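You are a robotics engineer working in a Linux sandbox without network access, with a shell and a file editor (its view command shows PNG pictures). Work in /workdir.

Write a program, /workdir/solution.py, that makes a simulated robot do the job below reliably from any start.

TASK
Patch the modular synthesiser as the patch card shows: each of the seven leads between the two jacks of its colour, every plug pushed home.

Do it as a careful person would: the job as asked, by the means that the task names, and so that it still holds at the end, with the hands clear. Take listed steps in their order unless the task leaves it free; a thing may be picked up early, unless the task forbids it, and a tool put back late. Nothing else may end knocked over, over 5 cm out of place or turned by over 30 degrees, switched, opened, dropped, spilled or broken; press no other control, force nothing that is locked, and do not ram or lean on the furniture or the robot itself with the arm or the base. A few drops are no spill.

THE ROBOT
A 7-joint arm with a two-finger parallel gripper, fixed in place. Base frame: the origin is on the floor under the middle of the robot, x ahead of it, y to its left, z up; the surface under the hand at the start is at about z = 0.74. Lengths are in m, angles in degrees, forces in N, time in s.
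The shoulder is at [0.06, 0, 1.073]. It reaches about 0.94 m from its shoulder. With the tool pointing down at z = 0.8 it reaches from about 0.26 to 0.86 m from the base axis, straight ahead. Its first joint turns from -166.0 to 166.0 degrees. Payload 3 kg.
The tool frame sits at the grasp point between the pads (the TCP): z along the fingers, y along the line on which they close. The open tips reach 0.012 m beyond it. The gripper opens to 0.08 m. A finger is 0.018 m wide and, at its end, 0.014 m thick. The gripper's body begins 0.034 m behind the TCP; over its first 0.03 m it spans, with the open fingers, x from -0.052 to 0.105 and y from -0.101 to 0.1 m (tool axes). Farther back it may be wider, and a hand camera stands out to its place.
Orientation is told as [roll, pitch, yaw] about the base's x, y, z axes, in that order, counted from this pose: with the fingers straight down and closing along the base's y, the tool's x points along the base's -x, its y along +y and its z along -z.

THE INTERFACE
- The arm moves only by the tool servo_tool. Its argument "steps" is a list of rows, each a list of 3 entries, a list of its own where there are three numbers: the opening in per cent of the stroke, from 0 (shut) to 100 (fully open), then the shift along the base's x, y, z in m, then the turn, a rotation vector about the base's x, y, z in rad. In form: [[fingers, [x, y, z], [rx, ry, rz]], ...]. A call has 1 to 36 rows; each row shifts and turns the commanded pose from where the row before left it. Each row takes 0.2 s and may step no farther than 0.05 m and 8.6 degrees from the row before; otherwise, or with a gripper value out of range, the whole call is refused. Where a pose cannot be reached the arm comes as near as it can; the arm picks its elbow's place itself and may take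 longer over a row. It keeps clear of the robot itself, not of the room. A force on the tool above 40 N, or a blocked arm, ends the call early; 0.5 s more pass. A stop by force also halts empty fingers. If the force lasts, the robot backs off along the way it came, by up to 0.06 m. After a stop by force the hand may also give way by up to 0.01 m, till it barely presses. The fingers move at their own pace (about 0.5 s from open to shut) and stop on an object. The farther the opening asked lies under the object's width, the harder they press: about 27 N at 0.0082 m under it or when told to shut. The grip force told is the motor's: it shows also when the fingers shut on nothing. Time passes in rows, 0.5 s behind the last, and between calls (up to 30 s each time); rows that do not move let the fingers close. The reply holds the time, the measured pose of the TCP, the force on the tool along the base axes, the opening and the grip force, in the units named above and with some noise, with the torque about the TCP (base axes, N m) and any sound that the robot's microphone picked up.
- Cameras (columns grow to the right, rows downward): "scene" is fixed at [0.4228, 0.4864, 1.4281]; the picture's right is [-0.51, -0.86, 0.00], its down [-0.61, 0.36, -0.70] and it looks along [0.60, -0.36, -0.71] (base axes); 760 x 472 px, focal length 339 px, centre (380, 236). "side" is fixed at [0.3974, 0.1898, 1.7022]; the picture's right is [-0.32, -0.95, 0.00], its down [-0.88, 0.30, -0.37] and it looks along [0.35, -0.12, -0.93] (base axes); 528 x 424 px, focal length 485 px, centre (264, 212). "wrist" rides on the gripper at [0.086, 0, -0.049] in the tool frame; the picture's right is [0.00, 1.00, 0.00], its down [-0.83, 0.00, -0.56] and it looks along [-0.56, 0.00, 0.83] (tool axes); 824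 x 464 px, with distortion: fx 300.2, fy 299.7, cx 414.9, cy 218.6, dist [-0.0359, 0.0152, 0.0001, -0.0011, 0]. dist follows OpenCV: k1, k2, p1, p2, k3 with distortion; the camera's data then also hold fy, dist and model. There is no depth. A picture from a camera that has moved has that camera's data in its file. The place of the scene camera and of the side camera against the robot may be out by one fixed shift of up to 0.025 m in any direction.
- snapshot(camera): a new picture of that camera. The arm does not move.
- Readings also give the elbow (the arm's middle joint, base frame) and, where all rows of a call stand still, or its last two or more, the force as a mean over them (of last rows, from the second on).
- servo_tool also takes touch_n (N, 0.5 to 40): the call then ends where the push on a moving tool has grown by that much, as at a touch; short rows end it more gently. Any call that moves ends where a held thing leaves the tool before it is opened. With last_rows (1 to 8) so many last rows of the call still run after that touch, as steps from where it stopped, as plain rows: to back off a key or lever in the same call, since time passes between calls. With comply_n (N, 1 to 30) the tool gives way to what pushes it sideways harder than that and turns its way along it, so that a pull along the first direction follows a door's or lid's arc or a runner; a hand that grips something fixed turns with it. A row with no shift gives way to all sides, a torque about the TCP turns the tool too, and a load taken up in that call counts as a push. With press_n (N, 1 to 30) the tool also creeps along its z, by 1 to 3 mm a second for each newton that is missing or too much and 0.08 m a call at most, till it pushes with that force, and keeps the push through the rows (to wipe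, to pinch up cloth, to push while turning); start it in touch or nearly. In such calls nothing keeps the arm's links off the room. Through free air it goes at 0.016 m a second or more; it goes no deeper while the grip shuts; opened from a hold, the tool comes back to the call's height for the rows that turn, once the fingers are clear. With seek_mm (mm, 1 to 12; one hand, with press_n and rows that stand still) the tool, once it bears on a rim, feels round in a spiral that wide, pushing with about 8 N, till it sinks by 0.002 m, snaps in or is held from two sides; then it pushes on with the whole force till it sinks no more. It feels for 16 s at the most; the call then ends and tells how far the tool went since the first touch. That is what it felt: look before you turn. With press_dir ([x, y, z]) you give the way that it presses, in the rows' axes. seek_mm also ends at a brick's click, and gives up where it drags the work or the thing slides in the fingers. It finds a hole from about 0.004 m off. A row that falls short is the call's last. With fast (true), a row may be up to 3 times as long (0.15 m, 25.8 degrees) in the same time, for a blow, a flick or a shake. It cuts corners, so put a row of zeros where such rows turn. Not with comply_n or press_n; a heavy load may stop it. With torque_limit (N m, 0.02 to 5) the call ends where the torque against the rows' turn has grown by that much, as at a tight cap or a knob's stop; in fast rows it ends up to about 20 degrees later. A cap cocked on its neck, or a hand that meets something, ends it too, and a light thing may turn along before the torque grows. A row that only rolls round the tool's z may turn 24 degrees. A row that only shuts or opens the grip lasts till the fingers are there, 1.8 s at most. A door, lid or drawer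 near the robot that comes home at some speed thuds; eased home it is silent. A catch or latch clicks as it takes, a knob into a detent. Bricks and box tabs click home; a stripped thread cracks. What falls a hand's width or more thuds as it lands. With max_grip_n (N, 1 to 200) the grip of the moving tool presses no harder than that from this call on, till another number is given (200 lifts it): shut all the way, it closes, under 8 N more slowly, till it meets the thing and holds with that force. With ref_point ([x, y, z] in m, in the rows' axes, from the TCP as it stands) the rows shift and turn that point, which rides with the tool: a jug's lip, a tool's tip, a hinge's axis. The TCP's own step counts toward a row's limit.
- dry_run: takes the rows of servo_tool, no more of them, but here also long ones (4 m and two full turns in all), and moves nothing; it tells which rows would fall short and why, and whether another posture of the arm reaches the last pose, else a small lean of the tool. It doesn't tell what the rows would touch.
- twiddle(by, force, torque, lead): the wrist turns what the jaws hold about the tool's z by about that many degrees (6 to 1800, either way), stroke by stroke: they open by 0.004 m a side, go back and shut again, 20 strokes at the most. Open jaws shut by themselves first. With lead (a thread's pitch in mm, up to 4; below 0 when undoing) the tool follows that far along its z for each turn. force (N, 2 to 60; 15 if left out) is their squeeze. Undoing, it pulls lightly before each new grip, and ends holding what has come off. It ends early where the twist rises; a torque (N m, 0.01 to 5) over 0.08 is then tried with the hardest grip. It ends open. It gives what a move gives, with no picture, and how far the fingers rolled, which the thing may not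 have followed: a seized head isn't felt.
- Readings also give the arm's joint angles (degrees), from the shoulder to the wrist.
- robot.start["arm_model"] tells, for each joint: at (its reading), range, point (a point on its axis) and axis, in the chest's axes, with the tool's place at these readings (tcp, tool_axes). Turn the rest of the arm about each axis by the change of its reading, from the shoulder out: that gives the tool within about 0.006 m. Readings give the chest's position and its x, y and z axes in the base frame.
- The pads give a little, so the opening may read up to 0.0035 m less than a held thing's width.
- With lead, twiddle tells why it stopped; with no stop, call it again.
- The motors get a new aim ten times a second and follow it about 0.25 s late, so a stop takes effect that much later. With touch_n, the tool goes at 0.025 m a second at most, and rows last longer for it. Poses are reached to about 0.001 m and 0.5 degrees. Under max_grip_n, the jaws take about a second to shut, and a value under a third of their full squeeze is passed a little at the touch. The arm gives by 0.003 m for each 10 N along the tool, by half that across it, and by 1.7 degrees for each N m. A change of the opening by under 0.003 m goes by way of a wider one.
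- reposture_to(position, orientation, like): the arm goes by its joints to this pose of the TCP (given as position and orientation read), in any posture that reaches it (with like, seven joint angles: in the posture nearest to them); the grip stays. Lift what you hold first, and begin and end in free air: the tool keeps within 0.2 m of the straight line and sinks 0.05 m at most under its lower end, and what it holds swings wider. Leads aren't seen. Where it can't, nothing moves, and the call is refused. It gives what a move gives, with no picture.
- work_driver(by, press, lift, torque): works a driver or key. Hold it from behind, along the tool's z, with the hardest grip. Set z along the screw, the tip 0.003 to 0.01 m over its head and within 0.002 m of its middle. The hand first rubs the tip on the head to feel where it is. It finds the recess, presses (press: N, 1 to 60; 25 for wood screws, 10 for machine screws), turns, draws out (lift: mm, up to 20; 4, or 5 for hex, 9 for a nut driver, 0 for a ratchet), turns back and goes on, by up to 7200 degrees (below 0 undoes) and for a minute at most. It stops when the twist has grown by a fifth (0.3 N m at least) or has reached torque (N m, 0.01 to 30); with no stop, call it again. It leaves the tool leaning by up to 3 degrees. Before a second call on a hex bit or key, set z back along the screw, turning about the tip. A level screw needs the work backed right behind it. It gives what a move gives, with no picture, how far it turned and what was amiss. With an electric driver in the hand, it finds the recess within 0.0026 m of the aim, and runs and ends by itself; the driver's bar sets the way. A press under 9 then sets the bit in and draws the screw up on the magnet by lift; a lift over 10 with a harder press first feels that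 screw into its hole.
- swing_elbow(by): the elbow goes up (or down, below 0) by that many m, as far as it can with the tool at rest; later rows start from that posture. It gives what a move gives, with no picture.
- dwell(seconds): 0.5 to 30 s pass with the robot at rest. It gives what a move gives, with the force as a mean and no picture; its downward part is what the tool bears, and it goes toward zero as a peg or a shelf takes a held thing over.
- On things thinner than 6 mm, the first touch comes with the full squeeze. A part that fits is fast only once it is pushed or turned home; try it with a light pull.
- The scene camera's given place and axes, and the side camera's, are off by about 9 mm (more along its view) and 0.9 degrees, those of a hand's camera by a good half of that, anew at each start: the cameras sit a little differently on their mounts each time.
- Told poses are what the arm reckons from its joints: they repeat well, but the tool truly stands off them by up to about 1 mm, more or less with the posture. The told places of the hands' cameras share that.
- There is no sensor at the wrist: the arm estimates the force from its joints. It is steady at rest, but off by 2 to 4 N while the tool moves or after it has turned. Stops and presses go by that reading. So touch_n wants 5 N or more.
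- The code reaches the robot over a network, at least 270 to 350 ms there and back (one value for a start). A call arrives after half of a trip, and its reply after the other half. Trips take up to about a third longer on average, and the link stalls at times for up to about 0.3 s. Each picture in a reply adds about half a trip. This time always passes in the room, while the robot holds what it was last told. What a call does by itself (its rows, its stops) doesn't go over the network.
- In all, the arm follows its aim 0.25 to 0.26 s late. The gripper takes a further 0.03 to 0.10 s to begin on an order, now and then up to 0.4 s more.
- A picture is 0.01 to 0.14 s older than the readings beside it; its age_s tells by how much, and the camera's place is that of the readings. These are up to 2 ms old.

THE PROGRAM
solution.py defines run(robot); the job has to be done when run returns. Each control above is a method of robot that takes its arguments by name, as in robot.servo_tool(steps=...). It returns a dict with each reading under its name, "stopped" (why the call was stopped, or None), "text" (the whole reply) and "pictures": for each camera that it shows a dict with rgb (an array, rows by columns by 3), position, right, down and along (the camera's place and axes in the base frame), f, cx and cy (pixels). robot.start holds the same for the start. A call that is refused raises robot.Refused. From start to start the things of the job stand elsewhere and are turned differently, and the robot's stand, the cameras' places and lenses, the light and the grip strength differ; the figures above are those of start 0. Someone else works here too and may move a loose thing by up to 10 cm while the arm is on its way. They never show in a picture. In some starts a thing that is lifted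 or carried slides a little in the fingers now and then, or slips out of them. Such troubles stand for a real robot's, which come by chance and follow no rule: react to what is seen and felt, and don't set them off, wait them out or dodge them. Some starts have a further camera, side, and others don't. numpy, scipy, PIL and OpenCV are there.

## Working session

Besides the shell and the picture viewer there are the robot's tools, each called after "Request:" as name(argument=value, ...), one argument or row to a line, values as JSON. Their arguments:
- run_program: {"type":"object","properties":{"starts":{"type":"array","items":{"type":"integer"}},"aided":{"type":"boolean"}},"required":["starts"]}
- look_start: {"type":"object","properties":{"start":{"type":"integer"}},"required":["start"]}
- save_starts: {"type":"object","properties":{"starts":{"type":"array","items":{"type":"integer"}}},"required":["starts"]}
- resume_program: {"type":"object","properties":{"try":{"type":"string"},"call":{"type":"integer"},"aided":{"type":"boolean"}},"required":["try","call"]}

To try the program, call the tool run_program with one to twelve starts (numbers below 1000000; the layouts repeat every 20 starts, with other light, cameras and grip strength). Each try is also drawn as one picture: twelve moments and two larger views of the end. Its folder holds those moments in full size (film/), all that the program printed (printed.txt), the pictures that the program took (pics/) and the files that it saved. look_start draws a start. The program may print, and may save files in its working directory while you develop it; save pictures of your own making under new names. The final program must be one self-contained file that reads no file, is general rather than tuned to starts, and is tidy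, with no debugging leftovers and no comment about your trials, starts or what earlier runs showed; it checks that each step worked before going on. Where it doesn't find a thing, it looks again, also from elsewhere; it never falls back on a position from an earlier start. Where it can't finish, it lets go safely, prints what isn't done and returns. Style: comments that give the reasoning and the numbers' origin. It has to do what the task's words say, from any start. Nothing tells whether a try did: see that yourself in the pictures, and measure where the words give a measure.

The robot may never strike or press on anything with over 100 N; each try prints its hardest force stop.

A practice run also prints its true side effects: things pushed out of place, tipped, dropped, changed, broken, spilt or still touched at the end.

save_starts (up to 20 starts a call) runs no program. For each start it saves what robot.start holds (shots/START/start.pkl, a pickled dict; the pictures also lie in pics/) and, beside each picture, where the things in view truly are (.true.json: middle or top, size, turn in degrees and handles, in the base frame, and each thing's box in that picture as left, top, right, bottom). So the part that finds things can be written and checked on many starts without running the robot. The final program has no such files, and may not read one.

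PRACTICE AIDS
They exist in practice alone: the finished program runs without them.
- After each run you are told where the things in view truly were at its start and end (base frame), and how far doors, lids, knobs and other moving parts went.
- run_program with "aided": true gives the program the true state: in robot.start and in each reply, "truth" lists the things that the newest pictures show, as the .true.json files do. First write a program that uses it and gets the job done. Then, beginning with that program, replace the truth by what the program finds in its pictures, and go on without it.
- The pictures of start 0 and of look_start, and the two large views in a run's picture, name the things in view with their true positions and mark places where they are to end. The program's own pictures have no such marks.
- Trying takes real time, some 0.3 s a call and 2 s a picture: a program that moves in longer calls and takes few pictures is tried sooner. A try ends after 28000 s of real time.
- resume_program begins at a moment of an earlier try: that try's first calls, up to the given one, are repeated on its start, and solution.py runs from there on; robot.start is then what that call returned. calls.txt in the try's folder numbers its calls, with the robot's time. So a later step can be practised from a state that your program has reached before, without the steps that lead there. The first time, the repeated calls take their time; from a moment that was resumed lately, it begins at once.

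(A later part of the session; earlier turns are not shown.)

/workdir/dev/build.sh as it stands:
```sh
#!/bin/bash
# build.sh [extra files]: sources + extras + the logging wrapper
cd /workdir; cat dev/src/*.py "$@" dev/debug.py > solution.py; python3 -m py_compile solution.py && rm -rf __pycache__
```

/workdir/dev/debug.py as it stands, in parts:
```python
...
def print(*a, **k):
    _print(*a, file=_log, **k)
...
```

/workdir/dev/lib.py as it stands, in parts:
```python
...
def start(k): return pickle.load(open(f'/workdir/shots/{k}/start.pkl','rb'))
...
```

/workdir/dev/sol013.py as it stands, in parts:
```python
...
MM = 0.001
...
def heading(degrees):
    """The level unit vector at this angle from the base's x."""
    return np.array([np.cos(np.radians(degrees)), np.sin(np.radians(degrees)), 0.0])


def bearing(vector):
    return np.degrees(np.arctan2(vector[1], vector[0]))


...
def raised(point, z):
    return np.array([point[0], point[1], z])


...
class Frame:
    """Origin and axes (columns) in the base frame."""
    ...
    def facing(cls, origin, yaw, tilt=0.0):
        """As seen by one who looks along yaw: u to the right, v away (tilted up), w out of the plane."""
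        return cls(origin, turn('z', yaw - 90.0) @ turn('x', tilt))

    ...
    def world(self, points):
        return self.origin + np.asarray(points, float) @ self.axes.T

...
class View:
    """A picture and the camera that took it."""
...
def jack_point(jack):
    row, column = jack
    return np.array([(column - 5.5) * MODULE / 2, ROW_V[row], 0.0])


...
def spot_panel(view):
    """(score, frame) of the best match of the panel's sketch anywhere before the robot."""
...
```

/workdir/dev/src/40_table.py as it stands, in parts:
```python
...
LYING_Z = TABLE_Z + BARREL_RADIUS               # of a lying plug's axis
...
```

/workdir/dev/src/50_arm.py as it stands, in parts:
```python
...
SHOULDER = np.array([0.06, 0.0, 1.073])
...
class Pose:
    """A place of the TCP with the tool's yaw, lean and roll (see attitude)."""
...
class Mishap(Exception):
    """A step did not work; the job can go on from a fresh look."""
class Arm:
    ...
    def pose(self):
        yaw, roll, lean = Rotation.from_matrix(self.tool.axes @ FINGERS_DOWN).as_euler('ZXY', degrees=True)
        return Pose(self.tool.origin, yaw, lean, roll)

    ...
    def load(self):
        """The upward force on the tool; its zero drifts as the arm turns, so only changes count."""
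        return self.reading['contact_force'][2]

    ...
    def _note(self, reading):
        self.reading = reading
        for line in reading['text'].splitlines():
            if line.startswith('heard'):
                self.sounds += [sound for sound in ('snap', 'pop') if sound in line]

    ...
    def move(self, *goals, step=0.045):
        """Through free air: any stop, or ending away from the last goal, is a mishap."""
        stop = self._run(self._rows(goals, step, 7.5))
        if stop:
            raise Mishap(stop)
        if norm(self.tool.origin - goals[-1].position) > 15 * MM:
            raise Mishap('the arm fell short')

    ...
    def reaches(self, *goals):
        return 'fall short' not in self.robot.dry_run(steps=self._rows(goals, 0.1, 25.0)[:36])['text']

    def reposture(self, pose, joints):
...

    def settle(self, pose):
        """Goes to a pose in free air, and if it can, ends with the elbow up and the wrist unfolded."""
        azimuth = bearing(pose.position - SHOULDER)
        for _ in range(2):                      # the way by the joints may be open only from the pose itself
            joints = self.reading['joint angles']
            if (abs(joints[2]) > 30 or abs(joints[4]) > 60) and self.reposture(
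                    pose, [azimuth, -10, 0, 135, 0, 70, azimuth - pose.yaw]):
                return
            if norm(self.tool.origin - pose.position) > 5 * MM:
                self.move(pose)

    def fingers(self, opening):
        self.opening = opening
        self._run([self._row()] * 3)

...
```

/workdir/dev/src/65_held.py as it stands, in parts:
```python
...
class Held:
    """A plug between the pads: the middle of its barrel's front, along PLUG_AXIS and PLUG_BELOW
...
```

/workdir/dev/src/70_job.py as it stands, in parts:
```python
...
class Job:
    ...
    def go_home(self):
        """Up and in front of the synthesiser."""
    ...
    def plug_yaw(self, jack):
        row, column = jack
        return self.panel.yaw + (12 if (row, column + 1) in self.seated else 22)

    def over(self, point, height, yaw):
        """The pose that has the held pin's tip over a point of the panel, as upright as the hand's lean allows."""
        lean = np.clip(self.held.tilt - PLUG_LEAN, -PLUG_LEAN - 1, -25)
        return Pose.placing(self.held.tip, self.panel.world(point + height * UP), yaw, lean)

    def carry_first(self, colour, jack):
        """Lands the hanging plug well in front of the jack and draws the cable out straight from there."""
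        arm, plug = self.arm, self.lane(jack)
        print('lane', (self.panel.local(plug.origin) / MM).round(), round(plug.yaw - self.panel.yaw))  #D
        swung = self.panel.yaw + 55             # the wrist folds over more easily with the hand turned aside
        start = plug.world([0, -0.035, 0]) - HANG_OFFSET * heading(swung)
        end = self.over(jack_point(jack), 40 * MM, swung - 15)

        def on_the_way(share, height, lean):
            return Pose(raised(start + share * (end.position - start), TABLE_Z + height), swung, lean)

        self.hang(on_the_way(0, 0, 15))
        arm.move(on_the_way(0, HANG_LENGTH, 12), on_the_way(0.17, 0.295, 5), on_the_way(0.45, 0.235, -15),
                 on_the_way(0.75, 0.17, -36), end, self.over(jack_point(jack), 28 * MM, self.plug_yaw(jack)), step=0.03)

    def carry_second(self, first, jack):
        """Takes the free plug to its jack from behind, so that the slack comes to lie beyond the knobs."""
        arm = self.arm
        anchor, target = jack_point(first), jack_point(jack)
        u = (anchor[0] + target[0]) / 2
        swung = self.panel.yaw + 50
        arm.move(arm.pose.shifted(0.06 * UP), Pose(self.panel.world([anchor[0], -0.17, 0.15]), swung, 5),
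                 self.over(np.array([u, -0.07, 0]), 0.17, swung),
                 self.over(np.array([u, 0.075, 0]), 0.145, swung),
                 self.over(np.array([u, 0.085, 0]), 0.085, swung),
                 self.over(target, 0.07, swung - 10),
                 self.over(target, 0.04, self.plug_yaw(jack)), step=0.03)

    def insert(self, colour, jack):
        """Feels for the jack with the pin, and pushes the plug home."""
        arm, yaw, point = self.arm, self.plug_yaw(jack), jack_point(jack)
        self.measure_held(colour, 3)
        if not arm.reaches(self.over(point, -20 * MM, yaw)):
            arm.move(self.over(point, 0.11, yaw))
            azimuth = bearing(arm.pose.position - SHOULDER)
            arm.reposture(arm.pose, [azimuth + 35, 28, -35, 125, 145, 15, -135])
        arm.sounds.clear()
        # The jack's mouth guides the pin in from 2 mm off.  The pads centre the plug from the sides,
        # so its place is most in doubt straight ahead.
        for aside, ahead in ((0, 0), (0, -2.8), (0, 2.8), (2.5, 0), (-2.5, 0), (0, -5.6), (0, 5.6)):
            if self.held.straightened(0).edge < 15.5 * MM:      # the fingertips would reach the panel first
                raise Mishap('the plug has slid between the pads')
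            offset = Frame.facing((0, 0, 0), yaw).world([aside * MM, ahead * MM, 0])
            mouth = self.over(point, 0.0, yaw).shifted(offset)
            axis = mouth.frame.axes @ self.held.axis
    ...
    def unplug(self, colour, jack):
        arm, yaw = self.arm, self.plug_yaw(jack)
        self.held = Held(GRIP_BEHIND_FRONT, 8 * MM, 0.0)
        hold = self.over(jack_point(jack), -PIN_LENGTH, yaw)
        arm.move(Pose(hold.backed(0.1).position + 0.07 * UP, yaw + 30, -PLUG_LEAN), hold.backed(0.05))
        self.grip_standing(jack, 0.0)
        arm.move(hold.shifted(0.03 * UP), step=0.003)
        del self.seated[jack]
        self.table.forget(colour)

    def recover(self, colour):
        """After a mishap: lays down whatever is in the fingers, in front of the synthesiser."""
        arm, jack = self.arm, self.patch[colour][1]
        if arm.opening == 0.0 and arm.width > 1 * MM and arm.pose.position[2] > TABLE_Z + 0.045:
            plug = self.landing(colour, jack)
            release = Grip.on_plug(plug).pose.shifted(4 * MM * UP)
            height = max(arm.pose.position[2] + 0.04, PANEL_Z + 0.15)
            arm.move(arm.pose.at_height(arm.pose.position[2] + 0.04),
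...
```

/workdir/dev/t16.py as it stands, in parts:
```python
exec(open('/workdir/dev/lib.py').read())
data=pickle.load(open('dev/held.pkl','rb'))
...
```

```bash
cd /workdir; grep -hE "^R|REFUSED" runs/017_start10/log.txt runs/017_start19/log.txt | sed 's/, / /g' | cut -c1-150
```

```text
R 0 -21 0 [-14 5 1 143 98 13 -116]  [37 34 -52 126 163 9 -127] True
R 0 -21 1 [0 5 -13 143 98 14 -116] [0 5 -13 143 98 13 -115] [38 35 -52 126 163 10 -128] True
R 2 7 0 [50 -4 -75 150 89 16 -120]  [43 37 -60 134 152 18 -115] True
R 2 7 1 [52 -4 -76 150 88 15 -119] [52 -4 -76 150 88 15 -119] [43 38 -60 134 151 18 -114] True
R 4 -21 0 [34 -4 -63 151 86 18 -120]  [36 31 -60 138 151 21 -125] True
R 4 -21 1 [34 -4 -63 151 86 18 -120] [34 -4 -63 151 85 18 -119] [36 32 -60 138 152 22 -124] True
R 4 -35 0 [12 0 -40 149 89 20 -119]  [18 22 -46 135 162 16 -146] True
R 4 -35 1 [11 0 -38 149 88 20 -119] [11 0 -38 149 88 20 -119] [17 21 -44 135 162 16 -147] True
R 6 -7 0 [36 -29 -83 160 26 5 -86]  [32 31 -64 141 147 26 -125] True
R 6 -7 1 [36 -27 -82 160 32 5 -89] [31 -14 -72 155 66 15 -114] [32 30 -64 141 146 27 -126] True
R 9 -21 0 [27 -30 -85 158 19 12 -89]  [14 23 -59 142 139 30 -134] True
R 9 -21 1 [26 -29 -84 158 20 13 -89] [18 -12 -71 154 60 24 -118] [20 28 -64 143 136 33 -128] True
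R 9 21 0 [22 -37 -92 156 -5 17 -77]  [13 22 -57 142 139 29 -134] True
R 9 21 1 [22 -36 -91 156 -4 16 -77] [9 -6 -68 151 60 32 -122] [14 23 -58 143 138 30 -134] True
R 3 35 0 [49 -24 -84 156 50 3 -99]  [40 35 -61 136 151 19 -119] True
R 3 35 1 [48 -25 -84 156 48 2 -98] [43 -9 -77 152 77 16 -118] [42 36 -62 136 150 20 -117] True
R 0 -21 0 [103 -28 -87 156 52 -8 -93]  [84 38 -63 137 150 20 -114] True
R 0 -21 1 [38 -1 -21 150 92 18 -119] [38 -1 -21 150 92 18 -118] [70 27 -53 134 163 15 -137] True
R 2 7 0 [68 -12 -65 155 75 15 -118]  [75 30 -62 140 151 23 -126] True
R 2 7 1 [71 -14 -68 156 71 14 -115] [59 -9 -56 155 77 19 -118] [67 25 -56 139 156 20 -136] True
R 4 -21 0 [60 -10 -61 155 73 19 -119]  [65 25 -60 142 147 26 -133] True
R 4 -21 1 [57 -9 -58 155 73 20 -119] [57 -9 -58 155 73 20 -118] [63 24 -59 142 148 25 -135] True
R 4 -35 0 [40 -4 -40 153 78 24 -120]  [45 16 -43 140 154 20 -148] True
R 4 -35 1 [42 -5 -41 153 79 24 -121] [41 -5 -41 153 79 24 -121] [46 17 -43 140 154 20 -148] True
R 6 -7 0 [61 -26 -79 159 33 15 -100]  [61 26 -64 144 140 31 -131] True
R 6 -7 1 [60 -26 -79 159 31 14 -98] [48 -12 -62 156 60 25 -118] [57 23 -60 144 140 30 -134] True
R 9 -21 0 [57 -24 -85 154 30 23 -105]  [92 -44 -116 154 12 -33 -61] False
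R  fallback [64 -46 -96 147 -5 18 -75] [87 -6 -113 141 67 39 -124] [112 -18 -131 137 140 11 -168] True
R 9 -21 1 [57 -24 -85 154 31 23 -105] [46 -6 -72 151 57 35 -123] [44 23 -60 143 129 36 -133] True
R 9 21 0 [57 -23 -91 150 27 28 -107]  [93 -44 -117 154 11 -33 -60] False
R  fallback [64 -46 -96 146 -6 18 -75] [80 -9 -106 141 64 37 -123] [111 -18 -130 137 141 11 -169] True
R 9 21 1 [57 -23 -91 150 27 28 -107] [69 -4 -102 147 55 40 -126] [92 -45 -115 154 14 -33 -63] False
R  fallback [64 -45 -96 146 -3 18 -78] [75 -13 -101 142 60 34 -121] [110 -18 -129 136 141 11 -170] True
R 3 35 0 [68 -17 -76 156 57 16 -112]  [69 27 -61 141 150 24 -131] True
R 3 35 1 [67 -17 -75 156 57 16 -112] [64 -13 -72 155 63 20 -116] [71 28 -62 141 149 24 -129] True
```

```bash
cd /workdir; python3 - <<'E'
p='dev/src/50_arm.py'; s=open(p).read()
s=s.replace('''    def settle(self, pose):''','''    def raise_elbow(self):
        self._note(self.robot.swing_elbow(by=0.3))

    def settle(self, pose):''')
open(p,'w').write(s)
p='dev/src/70_job.py'; s=open(p).read()
s=s.replace('''                 on_the_way(0.75, 0.17, -36), end, self.over(jack_point(jack), 28 * MM, self.plug_yaw(jack)), step=0.03)
''','''                 on_the_way(0.75, 0.17, -36), step=0.03)
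        self.come_down(jack, end, self.over(jack_point(jack), 28 * MM, self.plug_yaw(jack)))
''')
s=s.replace('''                 self.over(np.array([u, -0.07, 0]), 0.17, swung),
                 self.over(np.array([u, 0.075, 0]), 0.145, swung),
                 self.over(np.array([u, 0.085, 0]), 0.085, swung),
                 self.over(target, 0.07, swung - 10),
                 self.over(target, 0.04, self.plug_yaw(jack)), step=0.03)
''','''                 self.over(np.array([u, -0.07, 0]), 0.17, swung), step=0.03)
        self.come_down(jack, self.over(np.array([u, 0.075, 0]), 0.145, swung),
                       self.over(np.array([u, 0.085, 0]), 0.085, swung),
                       self.over(target, 0.07, swung - 10), self.over(target, 0.04, self.plug_yaw(jack)))

    def come_down(self, jack, *way):
        """Follows the way to above the jack, beginning with the hand turned aside.

        The hand leans far enough only with the wrist folded over.  It folds as the hand
        turns back, provided that the elbow is up and has not followed the hand aside.
        """
        arm = self.arm
        seated = self.over(jack_point(jack), -20 * MM, self.plug_yaw(jack))
        for aside in (50, 65, 80):
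            if arm.reaches(*way, seated):
                break
            azimuth = bearing(arm.pose.position - SHOULDER)
            arm.move(Pose(arm.pose.position, max(arm.pose.yaw, azimuth + aside), arm.pose.lean))
            a = [round(q) for q in arm.reading['joint angles']]  #D
            if not arm.reposture(arm.pose, [azimuth, 5, 0, 148, 85, 25, -120]):
                arm.raise_elbow()
            print('fold', aside, a, [round(q) for q in arm.reading['joint angles']])  #D
        arm.move(*way, step=0.03)
''')
s=s.replace('''        if not arm.reaches(self.over(point, -20 * MM, yaw)):
            arm.move(self.over(point, 0.11, yaw))
            azimuth = bearing(arm.pose.position - SHOULDER)
            arm.reposture(arm.pose, [azimuth + 35, 28, -35, 125, 145, 15, -135])
''','')
open(p,'w').write(s)
E
cat > dev/exp_flip.py <<'E'
LEADS, ATTEMPTS = 7, 8
def run(robot):
    job = Job(robot); arm = job.arm
    _, job.panel = max((spot_panel(View(robot.start['pictures'][c])) for c in ('scene', 'wrist')), key=lambda f: f[0])
    job.panel.origin[2] += 0.01
    job.held = Held(20*MM, 9*MM, 0)
    q = lambda: [round(x) for x in arm.reading['joint angles']]
    arm.fingers(0.01)
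    for col, back, ang in ((0, 4, -21), (0, 4, 21), (1, 8, -7), (2, 5, 7), (3, 7, 35), (4, 6, -21), (4, 6, 7), (6, 10, -7), (6, 10, 21), (9, 11, -21), (9, 11, -7), (9, 11, 21)):
      for strat in (0, 1):
        jack = ('front', col)
        try:
            job.go_home()
            anchor = raised(job.panel.world(jack_point(jack)), LYING_Z)
            job.lane = lambda j: Frame.facing(anchor - 0.22 * heading(job.panel.yaw + ang), job.panel.yaw + ang)
            if strat == 0:
                job.carry_first('red', jack)
            else:
                arm.move(Pose(raised(anchor - 0.17 * heading(job.panel.yaw + ang), 0.86), job.panel.yaw + ang, 45))
                job.carry_second(jack, ('back', back)); jack = ('back', back)
            print('R', col, ang, strat, q(), arm.reaches(job.over(jack_point(jack), -20 * MM, job.plug_yaw(jack))))
        except Mishap as m: print('R mishap', m, q())
    job.go_home()
E
dev/build.sh dev/exp_flip.py
```

```text
(no output)
```

Request:
run_program(
  starts=[10,19],
  aided=true,
)

```text
start 10: the program ran to its end; ended at 424 s after 182 calls; force stops 0; side effects: none; picture: runs/018_start10/film.png
truly, at the start (base frame, m): red modular lead middle [0.782, -0.24, 0.743]; red patch plug middle [0.709, -0.324, 0.745], turned 108.0 degrees; red patch plug middle [0.748, -0.337, 0.745], turned 151.0 degrees; blue modular lead middle [0.789, -0.15, 0.744]; blue patch plug middle [0.706, -0.219, 0.745], turned -41.0 degrees; blue patch plug middle [0.733, -0.243, 0.745], turned -41.0 degrees; pink modular lead middle [0.766, -0.095, 0.743]; pink patch plug middle [0.662, -0.142, 0.745], turned 1.0 degrees; pink patch plug middle [0.69, -0.16, 0.745], turned -49.0 degrees; yellow modular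 lead middle [0.637, -0.022, 0.743]; yellow patch plug middle [0.557, -0.095, 0.745], turned -26.0 degrees; yellow patch plug middle [0.591, -0.12, 0.745], turned 29.0 degrees; green modular lead middle [0.421, -0.718, 0.743]; green patch plug middle [0.508, -0.653, 0.745], turned 103.0 degrees; green patch plug middle [0.526, -0.691, 0.745], turned -40.0 degrees; orange modular lead middle [0.258, -0.619, 0.743]
truly, at the end (base frame, m): red modular lead middle [0.782, -0.24, 0.743]; red patch plug middle [0.709, -0.324, 0.745], turned 108.0 degrees; red patch plug middle [0.748, -0.337, 0.745], turned 151.0 degrees; blue modular lead middle [0.789, -0.15, 0.744]; blue patch plug middle [0.706, -0.219, 0.745], turned -41.0 degrees; blue patch plug middle [0.733, -0.243, 0.745], turned -41.0 degrees; pink modular lead middle [0.766, -0.095, 0.743]; pink patch plug middle [0.662, -0.142, 0.745], turned 1.0 degrees; pink patch plug middle [0.69, -0.16, 0.745], turned -49.0 degrees; yellow modular lead middle [0.637, -0.022, 0.743]; yellow patch plug middle [0.557, -0.095, 0.745], turned -26.0 degrees; yellow patch plug middle [0.591, -0.12, 0.745], turned 29.0 degrees; green modular lead middle [0.421, -0.718, 0.743]; green patch plug middle [0.508, -0.653, 0.745], turned 103.0 degrees; green patch plug middle [0.526, -0.691, 0.745], turned -40.0 degrees; orange modular lead middle [0.258, -0.619, 0.743]
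END wall 186 calls 182

start 19: the program ran to its end; ended at 427 s after 182 calls; force stops 0; side effects: none; picture: runs/018_start19/film.png
truly, at the start (base frame, m): red modular lead middle [0.77, 0.269, 0.743]; red patch plug middle [0.742, 0.164, 0.745], turned 153.0 degrees; red patch plug middle [0.783, 0.161, 0.745], turned 157.0 degrees; blue modular lead middle [0.66, 0.258, 0.743]; blue patch plug middle [0.649, 0.15, 0.745], turned 15.0 degrees; blue patch plug middle [0.691, 0.154, 0.745], turned 165.0 degrees; pink modular lead middle [0.586, 0.262, 0.743]; pink patch plug middle [0.555, 0.159, 0.745], turned 4.0 degrees; pink patch plug middle [0.596, 0.154, 0.745], turned 154.0 degrees; yellow modular lead middle [0.464, 0.281, 0.743]; yellow patch plug middle [0.47, 0.173, 0.745], turned 24.0 degrees; yellow patch plug middle [0.51, 0.183, 0.745], turned 79.0 degrees; green modular lead middle [0.717, -0.446, 0.743]; green patch plug middle [0.697, -0.34, 0.745], turned 167.0 degrees; green patch plug middle [0.739, -0.34, 0.745], turned 24.0 degrees; orange modular lead middle [0.65, -0.471, 0.743]
truly, at the end (base frame, m): red modular lead middle [0.77, 0.269, 0.743]; red patch plug middle [0.742, 0.164, 0.745], turned 153.0 degrees; red patch plug middle [0.783, 0.161, 0.745], turned 157.0 degrees; blue modular lead middle [0.66, 0.258, 0.743]; blue patch plug middle [0.649, 0.15, 0.745], turned 15.0 degrees; blue patch plug middle [0.691, 0.154, 0.745], turned 165.0 degrees; pink modular lead middle [0.586, 0.262, 0.743]; pink patch plug middle [0.555, 0.159, 0.745], turned 4.0 degrees; pink patch plug middle [0.596, 0.154, 0.745], turned 154.0 degrees; yellow modular lead middle [0.464, 0.281, 0.743]; yellow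 patch plug middle [0.47, 0.173, 0.745], turned 24.0 degrees; yellow patch plug middle [0.51, 0.183, 0.745], turned 79.0 degrees; green modular lead middle [0.717, -0.446, 0.743]; green patch plug middle [0.697, -0.34, 0.745], turned 167.0 degrees; green patch plug middle [0.739, -0.34, 0.745], turned 24.0 degrees; orange modular lead middle [0.65, -0.471, 0.743]
END wall 180 calls 182
```

```bash
cd /workdir; grep -hE "^R|REFUSED|^fold" runs/018_start10/log.txt runs/018_start19/log.txt | sed 's/, / /g' | cut -c1-200
```

```text
R 0 -21 0 [19 24 -37 128 163 13 -147] True
R 0 -21 1 [-6 18 -24 131 146 16 -146] True
R 0 21 0 [38 32 -53 130 150 18 -124] True
R 0 21 1 [-8 18 -23 131 146 16 -146] True
R 1 -7 0 [25 25 -44 131 156 16 -139] True
R 1 -7 1 [-13 17 -32 136 127 25 -137] True
R 2 7 0 [41 34 -61 137 144 25 -120] True
R 2 7 1 [-4 18 -30 133 139 19 -140] True
R 3 35 0 [39 32 -62 139 143 28 -122] True
R 3 35 1 [-5 18 -35 136 131 24 -138] True
R 4 -21 0 [33 28 -60 140 142 28 -127] True
R 4 -21 1 [-2 18 -35 135 135 22 -138] True
R 4 7 0 [37 32 -64 141 141 30 -123] True
R 4 7 1 [-1 18 -36 135 135 22 -138] True
R 6 -7 0 [101 -18 -142 136 160 13 -181] True
R 6 -7 1 [-8 19 -44 137 119 32 -132] True
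R 6 21 0 [27 26 -62 143 136 32 -130] True
R 6 21 1 [-6 20 -46 137 120 33 -133] True
R 9 -21 0 [56 -52 -108 153 27 -33 -81] False
R 9 -21 1 [-42 15 -13 135 114 26 -137] True
R 9 -7 0 [59 -46 -114 154 13 -31 -66] False
R 9 -7 1 [-11 20 -44 136 116 35 -132] True
R 9 21 0 [-20 14 -29 142 128 28 -144] True
R 9 21 1 [-10 20 -45 137 115 35 -131] True
R 0 -21 0 [82 34 -63 139 145 27 -121] True
R 0 -21 1 [22 15 -23 136 135 20 -143] True
R 0 21 0 [79 31 -61 139 145 26 -124] True
R 0 21 1 [23 15 -23 136 135 20 -143] True
R 1 -7 0 [60 20 -48 139 149 22 -141] True
R 1 -7 1 [17 16 -32 138 118 30 -136] True
R 2 7 0 [74 29 -64 143 140 31 -126] True
R 2 7 1 [22 15 -26 137 131 23 -141] True
R 3 35 0 [69 26 -63 144 138 32 -130] True
R 3 35 1 [22 16 -33 138 122 28 -137] True
R 4 -21 0 [61 22 -60 144 136 32 -134] True
R 4 -21 1 [23 15 -30 137 125 25 -138] True
R 4 7 0 [59 21 -57 144 136 30 -136] True
R 4 7 1 [24 15 -31 138 125 26 -138] True
R 6 -7 0 [100 -44 -115 156 13 -32 -63] False
R 6 -7 1 [12 18 -34 136 110 35 -134] True
R 6 21 0 [54 22 -61 145 129 36 -134] True
R 6 21 1 [12 18 -34 136 110 34 -134] True
R 9 -21 0 [31 19 -51 143 117 39 -137] True
R 9 -21 1 [-15 16 -11 134 104 31 -135] True
R 9 -7 0 [84 -50 -109 153 20 -23 -82] True
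R 9 -7 1 [3 18 -29 134 106 35 -133] True
R 9 21 0 [29 18 -49 143 117 37 -137] True
R 9 21 1 [-15 16 -11 134 104 31 -135] True
```

```bash
cd /workdir; python3 - <<'E'
p='dev/src/70_job.py'; s=open(p).read()
a=s.index("        arm = self.arm\n        seated = self.over(jack_point(jack), -20 * MM"); b=s.index('    def insert(')
s=s[:a]+'''        arm, yaw = self.arm, self.plug_yaw(jack)
        for aside in (60, 75, None):
            if arm.reading['joint angles'][4] < 60:
                a = [round(q) for q in arm.reading['joint angles']]  #D
                if not arm.reposture(arm.pose, [bearing(arm.pose.position - SHOULDER), 5, 0, 148, 85, 25, -120]):
                    arm.raise_elbow()
                print('fold', aside, a, [round(q) for q in arm.reading['joint angles']])  #D
            arm.move(*way, step=0.03)
            if arm.reaches(self.over(jack_point(jack), -20 * MM, yaw)):
                return
            if aside is None:
                raise Mishap('the hand cannot lean far enough over the jack')
            way = self.over(jack_point(jack), 0.09, yaw + 15), way[-1]
            arm.move(way[0], self.over(jack_point(jack), 0.12, bearing(arm.pose.position - SHOULDER) + aside))

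'''+s[b:]
open(p,'w').write(s)
E
sed -i 's/for col, back, ang in .*/for col, back, ang in ((3, 7, 35), (4, 6, -21), (6, 10, -7), (6, 10, 21), (9, 11, -21), (9, 11, -7), (9, 11, 21), (6, 10, -35), (9, 11, 7)):/; s/for strat in (0, 1)/for strat in (0,)/' dev/exp_flip.py; dev/build.sh dev/exp_flip.py
```

```text
(no output)
```

Request:
run_program(
  starts=[10,19],
  aided=true,
)

```text
start 10: the program ran to its end; ended at 188 s after 80 calls; force stops 0; side effects: none; picture: runs/019_start10/film.png
truly, at the start (base frame, m): red modular lead middle [0.782, -0.24, 0.743]; red patch plug middle [0.709, -0.324, 0.745], turned 108.0 degrees; red patch plug middle [0.748, -0.337, 0.745], turned 151.0 degrees; blue modular lead middle [0.789, -0.15, 0.744]; blue patch plug middle [0.706, -0.219, 0.745], turned -41.0 degrees; blue patch plug middle [0.733, -0.243, 0.745], turned -41.0 degrees; pink modular lead middle [0.766, -0.095, 0.743]; pink patch plug middle [0.662, -0.142, 0.745], turned 1.0 degrees; pink patch plug middle [0.69, -0.16, 0.745], turned -49.0 degrees; yellow modular lead middle [0.637, -0.022, 0.743]; yellow patch plug middle [0.557, -0.095, 0.745], turned -26.0 degrees; yellow patch plug middle [0.591, -0.12, 0.745], turned 29.0 degrees; green modular lead middle [0.421, -0.718, 0.743]; green patch plug middle [0.508, -0.653, 0.745], turned 103.0 degrees; green patch plug middle [0.526, -0.691, 0.745], turned -40.0 degrees; orange modular lead middle [0.258, -0.619, 0.743]
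truly, at the end (base frame, m): red modular lead middle [0.782, -0.24, 0.743]; red patch plug middle [0.709, -0.324, 0.745], turned 108.0 degrees; red patch plug middle [0.748, -0.337, 0.745], turned 151.0 degrees; blue modular lead middle [0.789, -0.15, 0.744]; blue patch plug middle [0.706, -0.219, 0.745], turned -41.0 degrees; blue patch plug middle [0.733, -0.243, 0.745], turned -41.0 degrees; pink modular lead middle [0.766, -0.095, 0.743]; pink patch plug middle [0.662, -0.142, 0.745], turned 1.0 degrees; pink patch plug middle [0.69, -0.16, 0.745], turned -49.0 degrees; yellow modular lead middle [0.637, -0.022, 0.743]; yellow patch plug middle [0.557, -0.095, 0.745], turned -26.0 degrees; yellow patch plug middle [0.591, -0.12, 0.745], turned 29.0 degrees; green modular lead middle [0.421, -0.718, 0.743]; green patch plug middle [0.508, -0.653, 0.745], turned 103.0 degrees; green patch plug middle [0.526, -0.691, 0.745], turned -40.0 degrees; orange modular lead middle [0.258, -0.619, 0.743]
END wall 128 calls 80

start 19: the program ran to its end; ended at 196 s after 81 calls; force stops 0; side effects: none; picture: runs/019_start19/film.png
truly, at the start (base frame, m): red modular lead middle [0.77, 0.269, 0.743]; red patch plug middle [0.742, 0.164, 0.745], turned 153.0 degrees; red patch plug middle [0.783, 0.161, 0.745], turned 157.0 degrees; blue modular lead middle [0.66, 0.258, 0.743]; blue patch plug middle [0.649, 0.15, 0.745], turned 15.0 degrees; blue patch plug middle [0.691, 0.154, 0.745], turned 165.0 degrees; pink modular lead middle [0.586, 0.262, 0.743]; pink patch plug middle [0.555, 0.159, 0.745], turned 4.0 degrees; pink patch plug middle [0.596, 0.154, 0.745], turned 154.0 degrees; yellow modular lead middle [0.464, 0.281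, 0.743]; yellow patch plug middle [0.47, 0.173, 0.745], turned 24.0 degrees; yellow patch plug middle [0.51, 0.183, 0.745], turned 79.0 degrees; green modular lead middle [0.717, -0.446, 0.743]; green patch plug middle [0.697, -0.34, 0.745], turned 167.0 degrees; green patch plug middle [0.739, -0.34, 0.745], turned 24.0 degrees; orange modular lead middle [0.65, -0.471, 0.743]
truly, at the end (base frame, m): red modular lead middle [0.77, 0.269, 0.743]; red patch plug middle [0.742, 0.164, 0.745], turned 153.0 degrees; red patch plug middle [0.783, 0.161, 0.745], turned 157.0 degrees; blue modular lead middle [0.66, 0.258, 0.743]; blue patch plug middle [0.649, 0.15, 0.745], turned 15.0 degrees; blue patch plug middle [0.691, 0.154, 0.745], turned 165.0 degrees; pink modular lead middle [0.586, 0.262, 0.743]; pink patch plug middle [0.555, 0.159, 0.745], turned 4.0 degrees; pink patch plug middle [0.596, 0.154, 0.745], turned 154.0 degrees; yellow modular lead middle [0.464, 0.281, 0.743]; yellow patch plug middle [0.47, 0.173, 0.745], turned 24.0 degrees; yellow patch plug middle [0.51, 0.183, 0.745], turned 79.0 degrees; green modular lead middle [0.717, -0.446, 0.743]; green patch plug middle [0.697, -0.34, 0.745], turned 167.0 degrees; green patch plug middle [0.739, -0.34, 0.745], turned 24.0 degrees; orange modular lead middle [0.65, -0.471, 0.743]
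END wall 133 calls 81
```

```bash
cd /workdir; grep -hE "^R|REFUSED|^fold" runs/019_start10/log.txt runs/019_start19/log.txt | sed 's/, / /g' | cut -c1-250
```

```text
R 3 35 0 [40 34 -63 139 142 29 -120] True
R 4 -21 0 [32 28 -59 140 142 27 -128] True
fold 60 [36 -30 -83 161 24 4 -84] [-37 -4 -5 154 79 27 -121]
R 6 -7 0 [-31 13 -7 138 146 19 -156] True
fold 60 [32 -33 -88 160 2 7 -72] [-43 -4 -3 153 76 30 -123]
R 6 21 0 [-38 13 0 138 147 18 -158] True
fold 60 [26 -29 -84 158 22 12 -91] [-56 -3 3 152 72 33 -125]
R 9 -21 0 [-52 12 3 140 130 22 -150] True
fold 60 [24 -35 -89 159 0 13 -77] [-58 -4 3 152 69 35 -125]
R 9 -7 0 [-53 12 4 140 130 22 -150] True
fold 60 [22 -39 -93 156 -13 17 -70] [-67 -2 7 150 66 37 -125]
R 9 21 0 [-64 13 16 140 130 20 -153] True
R 6 -35 0 [22 23 -57 142 137 30 -133] True
fold 60 [22 -38 -92 158 -12 15 -70] [-58 -3 0 152 68 36 -125]
R 9 7 0 [-51 12 2 140 130 22 -151] True
fold 60 [70 -37 -93 160 -19 8 -56] [-7 -4 0 153 75 30 -122]
R 3 35 0 [2 12 0 139 149 18 -160] True
R 4 -21 0 [64 24 -62 144 136 32 -133] True
fold 60 [61 -28 -81 160 25 13 -94] [-17 -5 2 154 71 34 -124]
R 6 -7 0 [-12 11 4 141 133 22 -152] True
fold 60 [59 -31 -86 158 13 16 -89] [-19 -3 0 152 66 36 -125]
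R 6 21 0 [-12 11 3 141 133 22 -153] True
fold 60 [57 -28 -86 155 21 21 -98] [-40 -2 14 150 63 40 -127]
R 9 -21 0 [-36 13 16 140 117 24 -148] True
fold 60 [55 -32 -89 155 8 21 -91] [-36 -2 8 150 62 40 -127]
R 9 -7 0 [-37 13 18 140 117 23 -148] True
fold 60 [55 -32 -92 151 9 25 -94] [-9 1 -23 146 58 43 -128]
R 9 21 0 [-4 13 -16 141 117 30 -143] True
R 6 -35 0 [49 19 -56 144 129 34 -137] True
fold 60 [54 -35 -91 153 3 23 -89] [-34 -1 3 148 60 42 -127]
R 9 7 0 [-33 13 14 140 117 24 -148] True
```

```bash
cd /workdir; grep -l "left the tool" runs/*/log.txt; grep -h -B2 "left the tool" runs/01[0-6]*/log.txt | cut -c1-140 | head -20; python3 - <<'E'
exec(open('/workdir/dev/lib.py').read())
names=set()
for k in range(20):
    for f in glob.glob(f'/workdir/shots/{k}/pics/*.true.json'):
        t=json.load(open(f)); t=t if isinstance(t,list) else t.get('things',t)
        names|={x['name'].replace('red ','').replace('blue ','') for x in t}
    s=start(k); print(k,{c:round(float(spot_panel(View(s['pictures'][c]))[0]),2) for c in s['pictures']},end=' | ')
print(names)
E
grep -hE "^(panel|card)" runs/01[36]*/log.txt | cut -c1-90
```

```text
runs/010_start0/log.txt
   #35 servo[4] t=68.0 w=57 p=[0.8126, 0.3612, 0.7582] o=[-0.1, -30.0, 58.5] f=[-1.5, -1.0, 4.0] g=0.0178 q=[16, 72, 14, 60, 13, 26, -51] e=
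   #36 servo[3] t=69.5 w=58 p=[0.8131, 0.3612, 0.7582] o=[-0.2, -30.1, 58.6] f=[-1.53, 1.11, 4.59] g=0.0000 q=[16, 72, 14, 59, 13, 26, -51] 
   #37 servo[3] t=71.0 w=59 p=[0.8132, 0.3614, 0.7674] o=[-0.1, -30.1, 58.5] f=[-0.1, 1.2, 0.4] g=0.0000 q=[16, 71, 14, 61, 13, 26, -51] e=[
MISHAP stopped in row 3: the held thing left the tool; the commanded pose is now the measured one
0 {'scene': 0.87, 'wrist': 0.8, 'side': 0.78} | 1 {'scene': 0.73, 'wrist': 0.57, 'side': 0.56} | 2 {'scene': 0.64, 'wrist': 0.77, 'side': 0.62} | 3 {'scene': 0.76, 'wrist': 0.73, 'side': 0.53} | 4 {'scene': 0.74, 'wrist': 0.5, 'side': 0.56} | 5 {'scene': 0.75, 'wrist': 0.8, 'side': 0.68} | 6 {'scene': 0.79, 'wrist': 0.76, 'side': 0.59} | 7 {'scene': 0.87, 'wrist': 0.73, 'side': 0.66} | 8 {'scene': 0.81, 'wrist': 0.8, 'side': 0.63} | 9 {'scene': 0.79, 'wrist': 0.76, 'side': 0.66} | 10 {'scene': 0.75, 'wrist': 0.78, 'side': 0.55} | 11 {'scene': 0.84, 'wrist': 0.77, 'side': 0.59} | 12 {'scene': 0.72, 'wrist': 0.74, 'side': 0.65} | 13 {'scene': 0.82, 'wrist': 0.81, 'side': 0.57} | 14 {'scene': 0.59, 'wrist': 0.53, 'side': 0.67} | 15 {'scene': 0.72, 'wrist': 0.66, 'side': 0.58} | 16 {'scene': 0.83, 'wrist': 0.78, 'side': 0.6} | 17 {'scene': 0.83, 'wrist': 0.76, 'side': 0.59} | 18 {'scene': 0.87, 'wrist': 0.75, 'side': 0.65} | 19 {'scene': 0.81, 'wrist': 0.76, 'side': 0.59} | {'orange patch plug', 'pink modular lead', 'orange modular lead', 'modular lead', 'patch plug', 'yellow modular lead', 'yellow patch plug', 'green modular lead', 'green patch plug', 'pink patch plug'}
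panel [0.7021 0.0133 0.7903] 12.957047192900802 [44, 46, 44, 47, 44]
card 0.5797354 {'red': [('back', 4), ('front', 0)], 'orange': [('back', 8), ('front', 1)],
panel [ 0.7202 -0.0721  0.7903] -2.1876461294078524 [44, 46, 45, 46, 49]
card 0.5181698 {'red': [('back', 4), ('front', 0)], 'orange': [('back', 8), ('front', 1)],
panel [ 0.5007 -0.3429  0.7903] -44.94982596983138 [43, 46, 43, 46, 45]
card 0.5748747 {'red': [('back', 4), ('front', 0)], 'orange': [('back', 8), ('front', 1)],
panel [ 0.4042 -0.4487  0.7903] -55.02300237597373 [44, 46, 45, 47, 49]
card 0.55563194 {'red': [('back', 4), ('front', 0)], 'orange': [('back', 8), ('front', 1)]
panel [ 0.6625 -0.0866  0.7903] 11.051693330119065 [43, 47, 44, 47, 49]
card 0.57715803 {'red': [('back', 4), ('front', 0)], 'orange': [('back', 8), ('front', 1)]
panel [0.6705 0.0224 0.7907] 3.7587043230973336 [42, 46, 44, 49, 49]
card 0.5249978 {'red': [('back', 4), ('front', 0)], 'orange': [('back', 8), ('front', 1)],
panel [0.7021 0.0133 0.7903] 12.956803722059874 [44, 46, 44, 47, 44]
card 0.58000576 {'red': [('back', 4), ('front', 0)], 'orange': [('back', 8), ('front', 1)]
panel [ 0.7202 -0.072   0.7903] -2.171786257645465 [44, 46, 45, 46, 49]
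card 0.51722866 {'red': [('back', 4), ('front', 0)], 'orange': [('back', 8), ('front', 1)]
panel [ 0.5007 -0.3428  0.7903] -44.91791680618539 [43, 45, 44, 47, 45]
card 0.5777083 {'red': [('back', 4), ('front', 0)], 'orange': [('back', 8), ('front', 1)],
panel [ 0.4042 -0.4486  0.7903] -55.047032968144066 [44, 46, 44, 46, 49]
card 0.5556858 {'red': [('back', 4), ('front', 0)], 'orange': [('back', 8), ('front', 1)],
panel [ 0.6628 -0.0866  0.7904] 11.045187444201389 [43, 46, 45, 46, 49]
card 0.5746154 {'red': [('back', 4), ('front', 0)], 'orange': [('back', 8), ('front', 1)],
panel [0.6703 0.0224 0.7906] 3.7846962449344232 [42, 46, 44, 49, 49]
card 0.52147573 {'red': [('back', 4), ('front', 0)], 'orange': [('back', 8), ('front', 1)]
```

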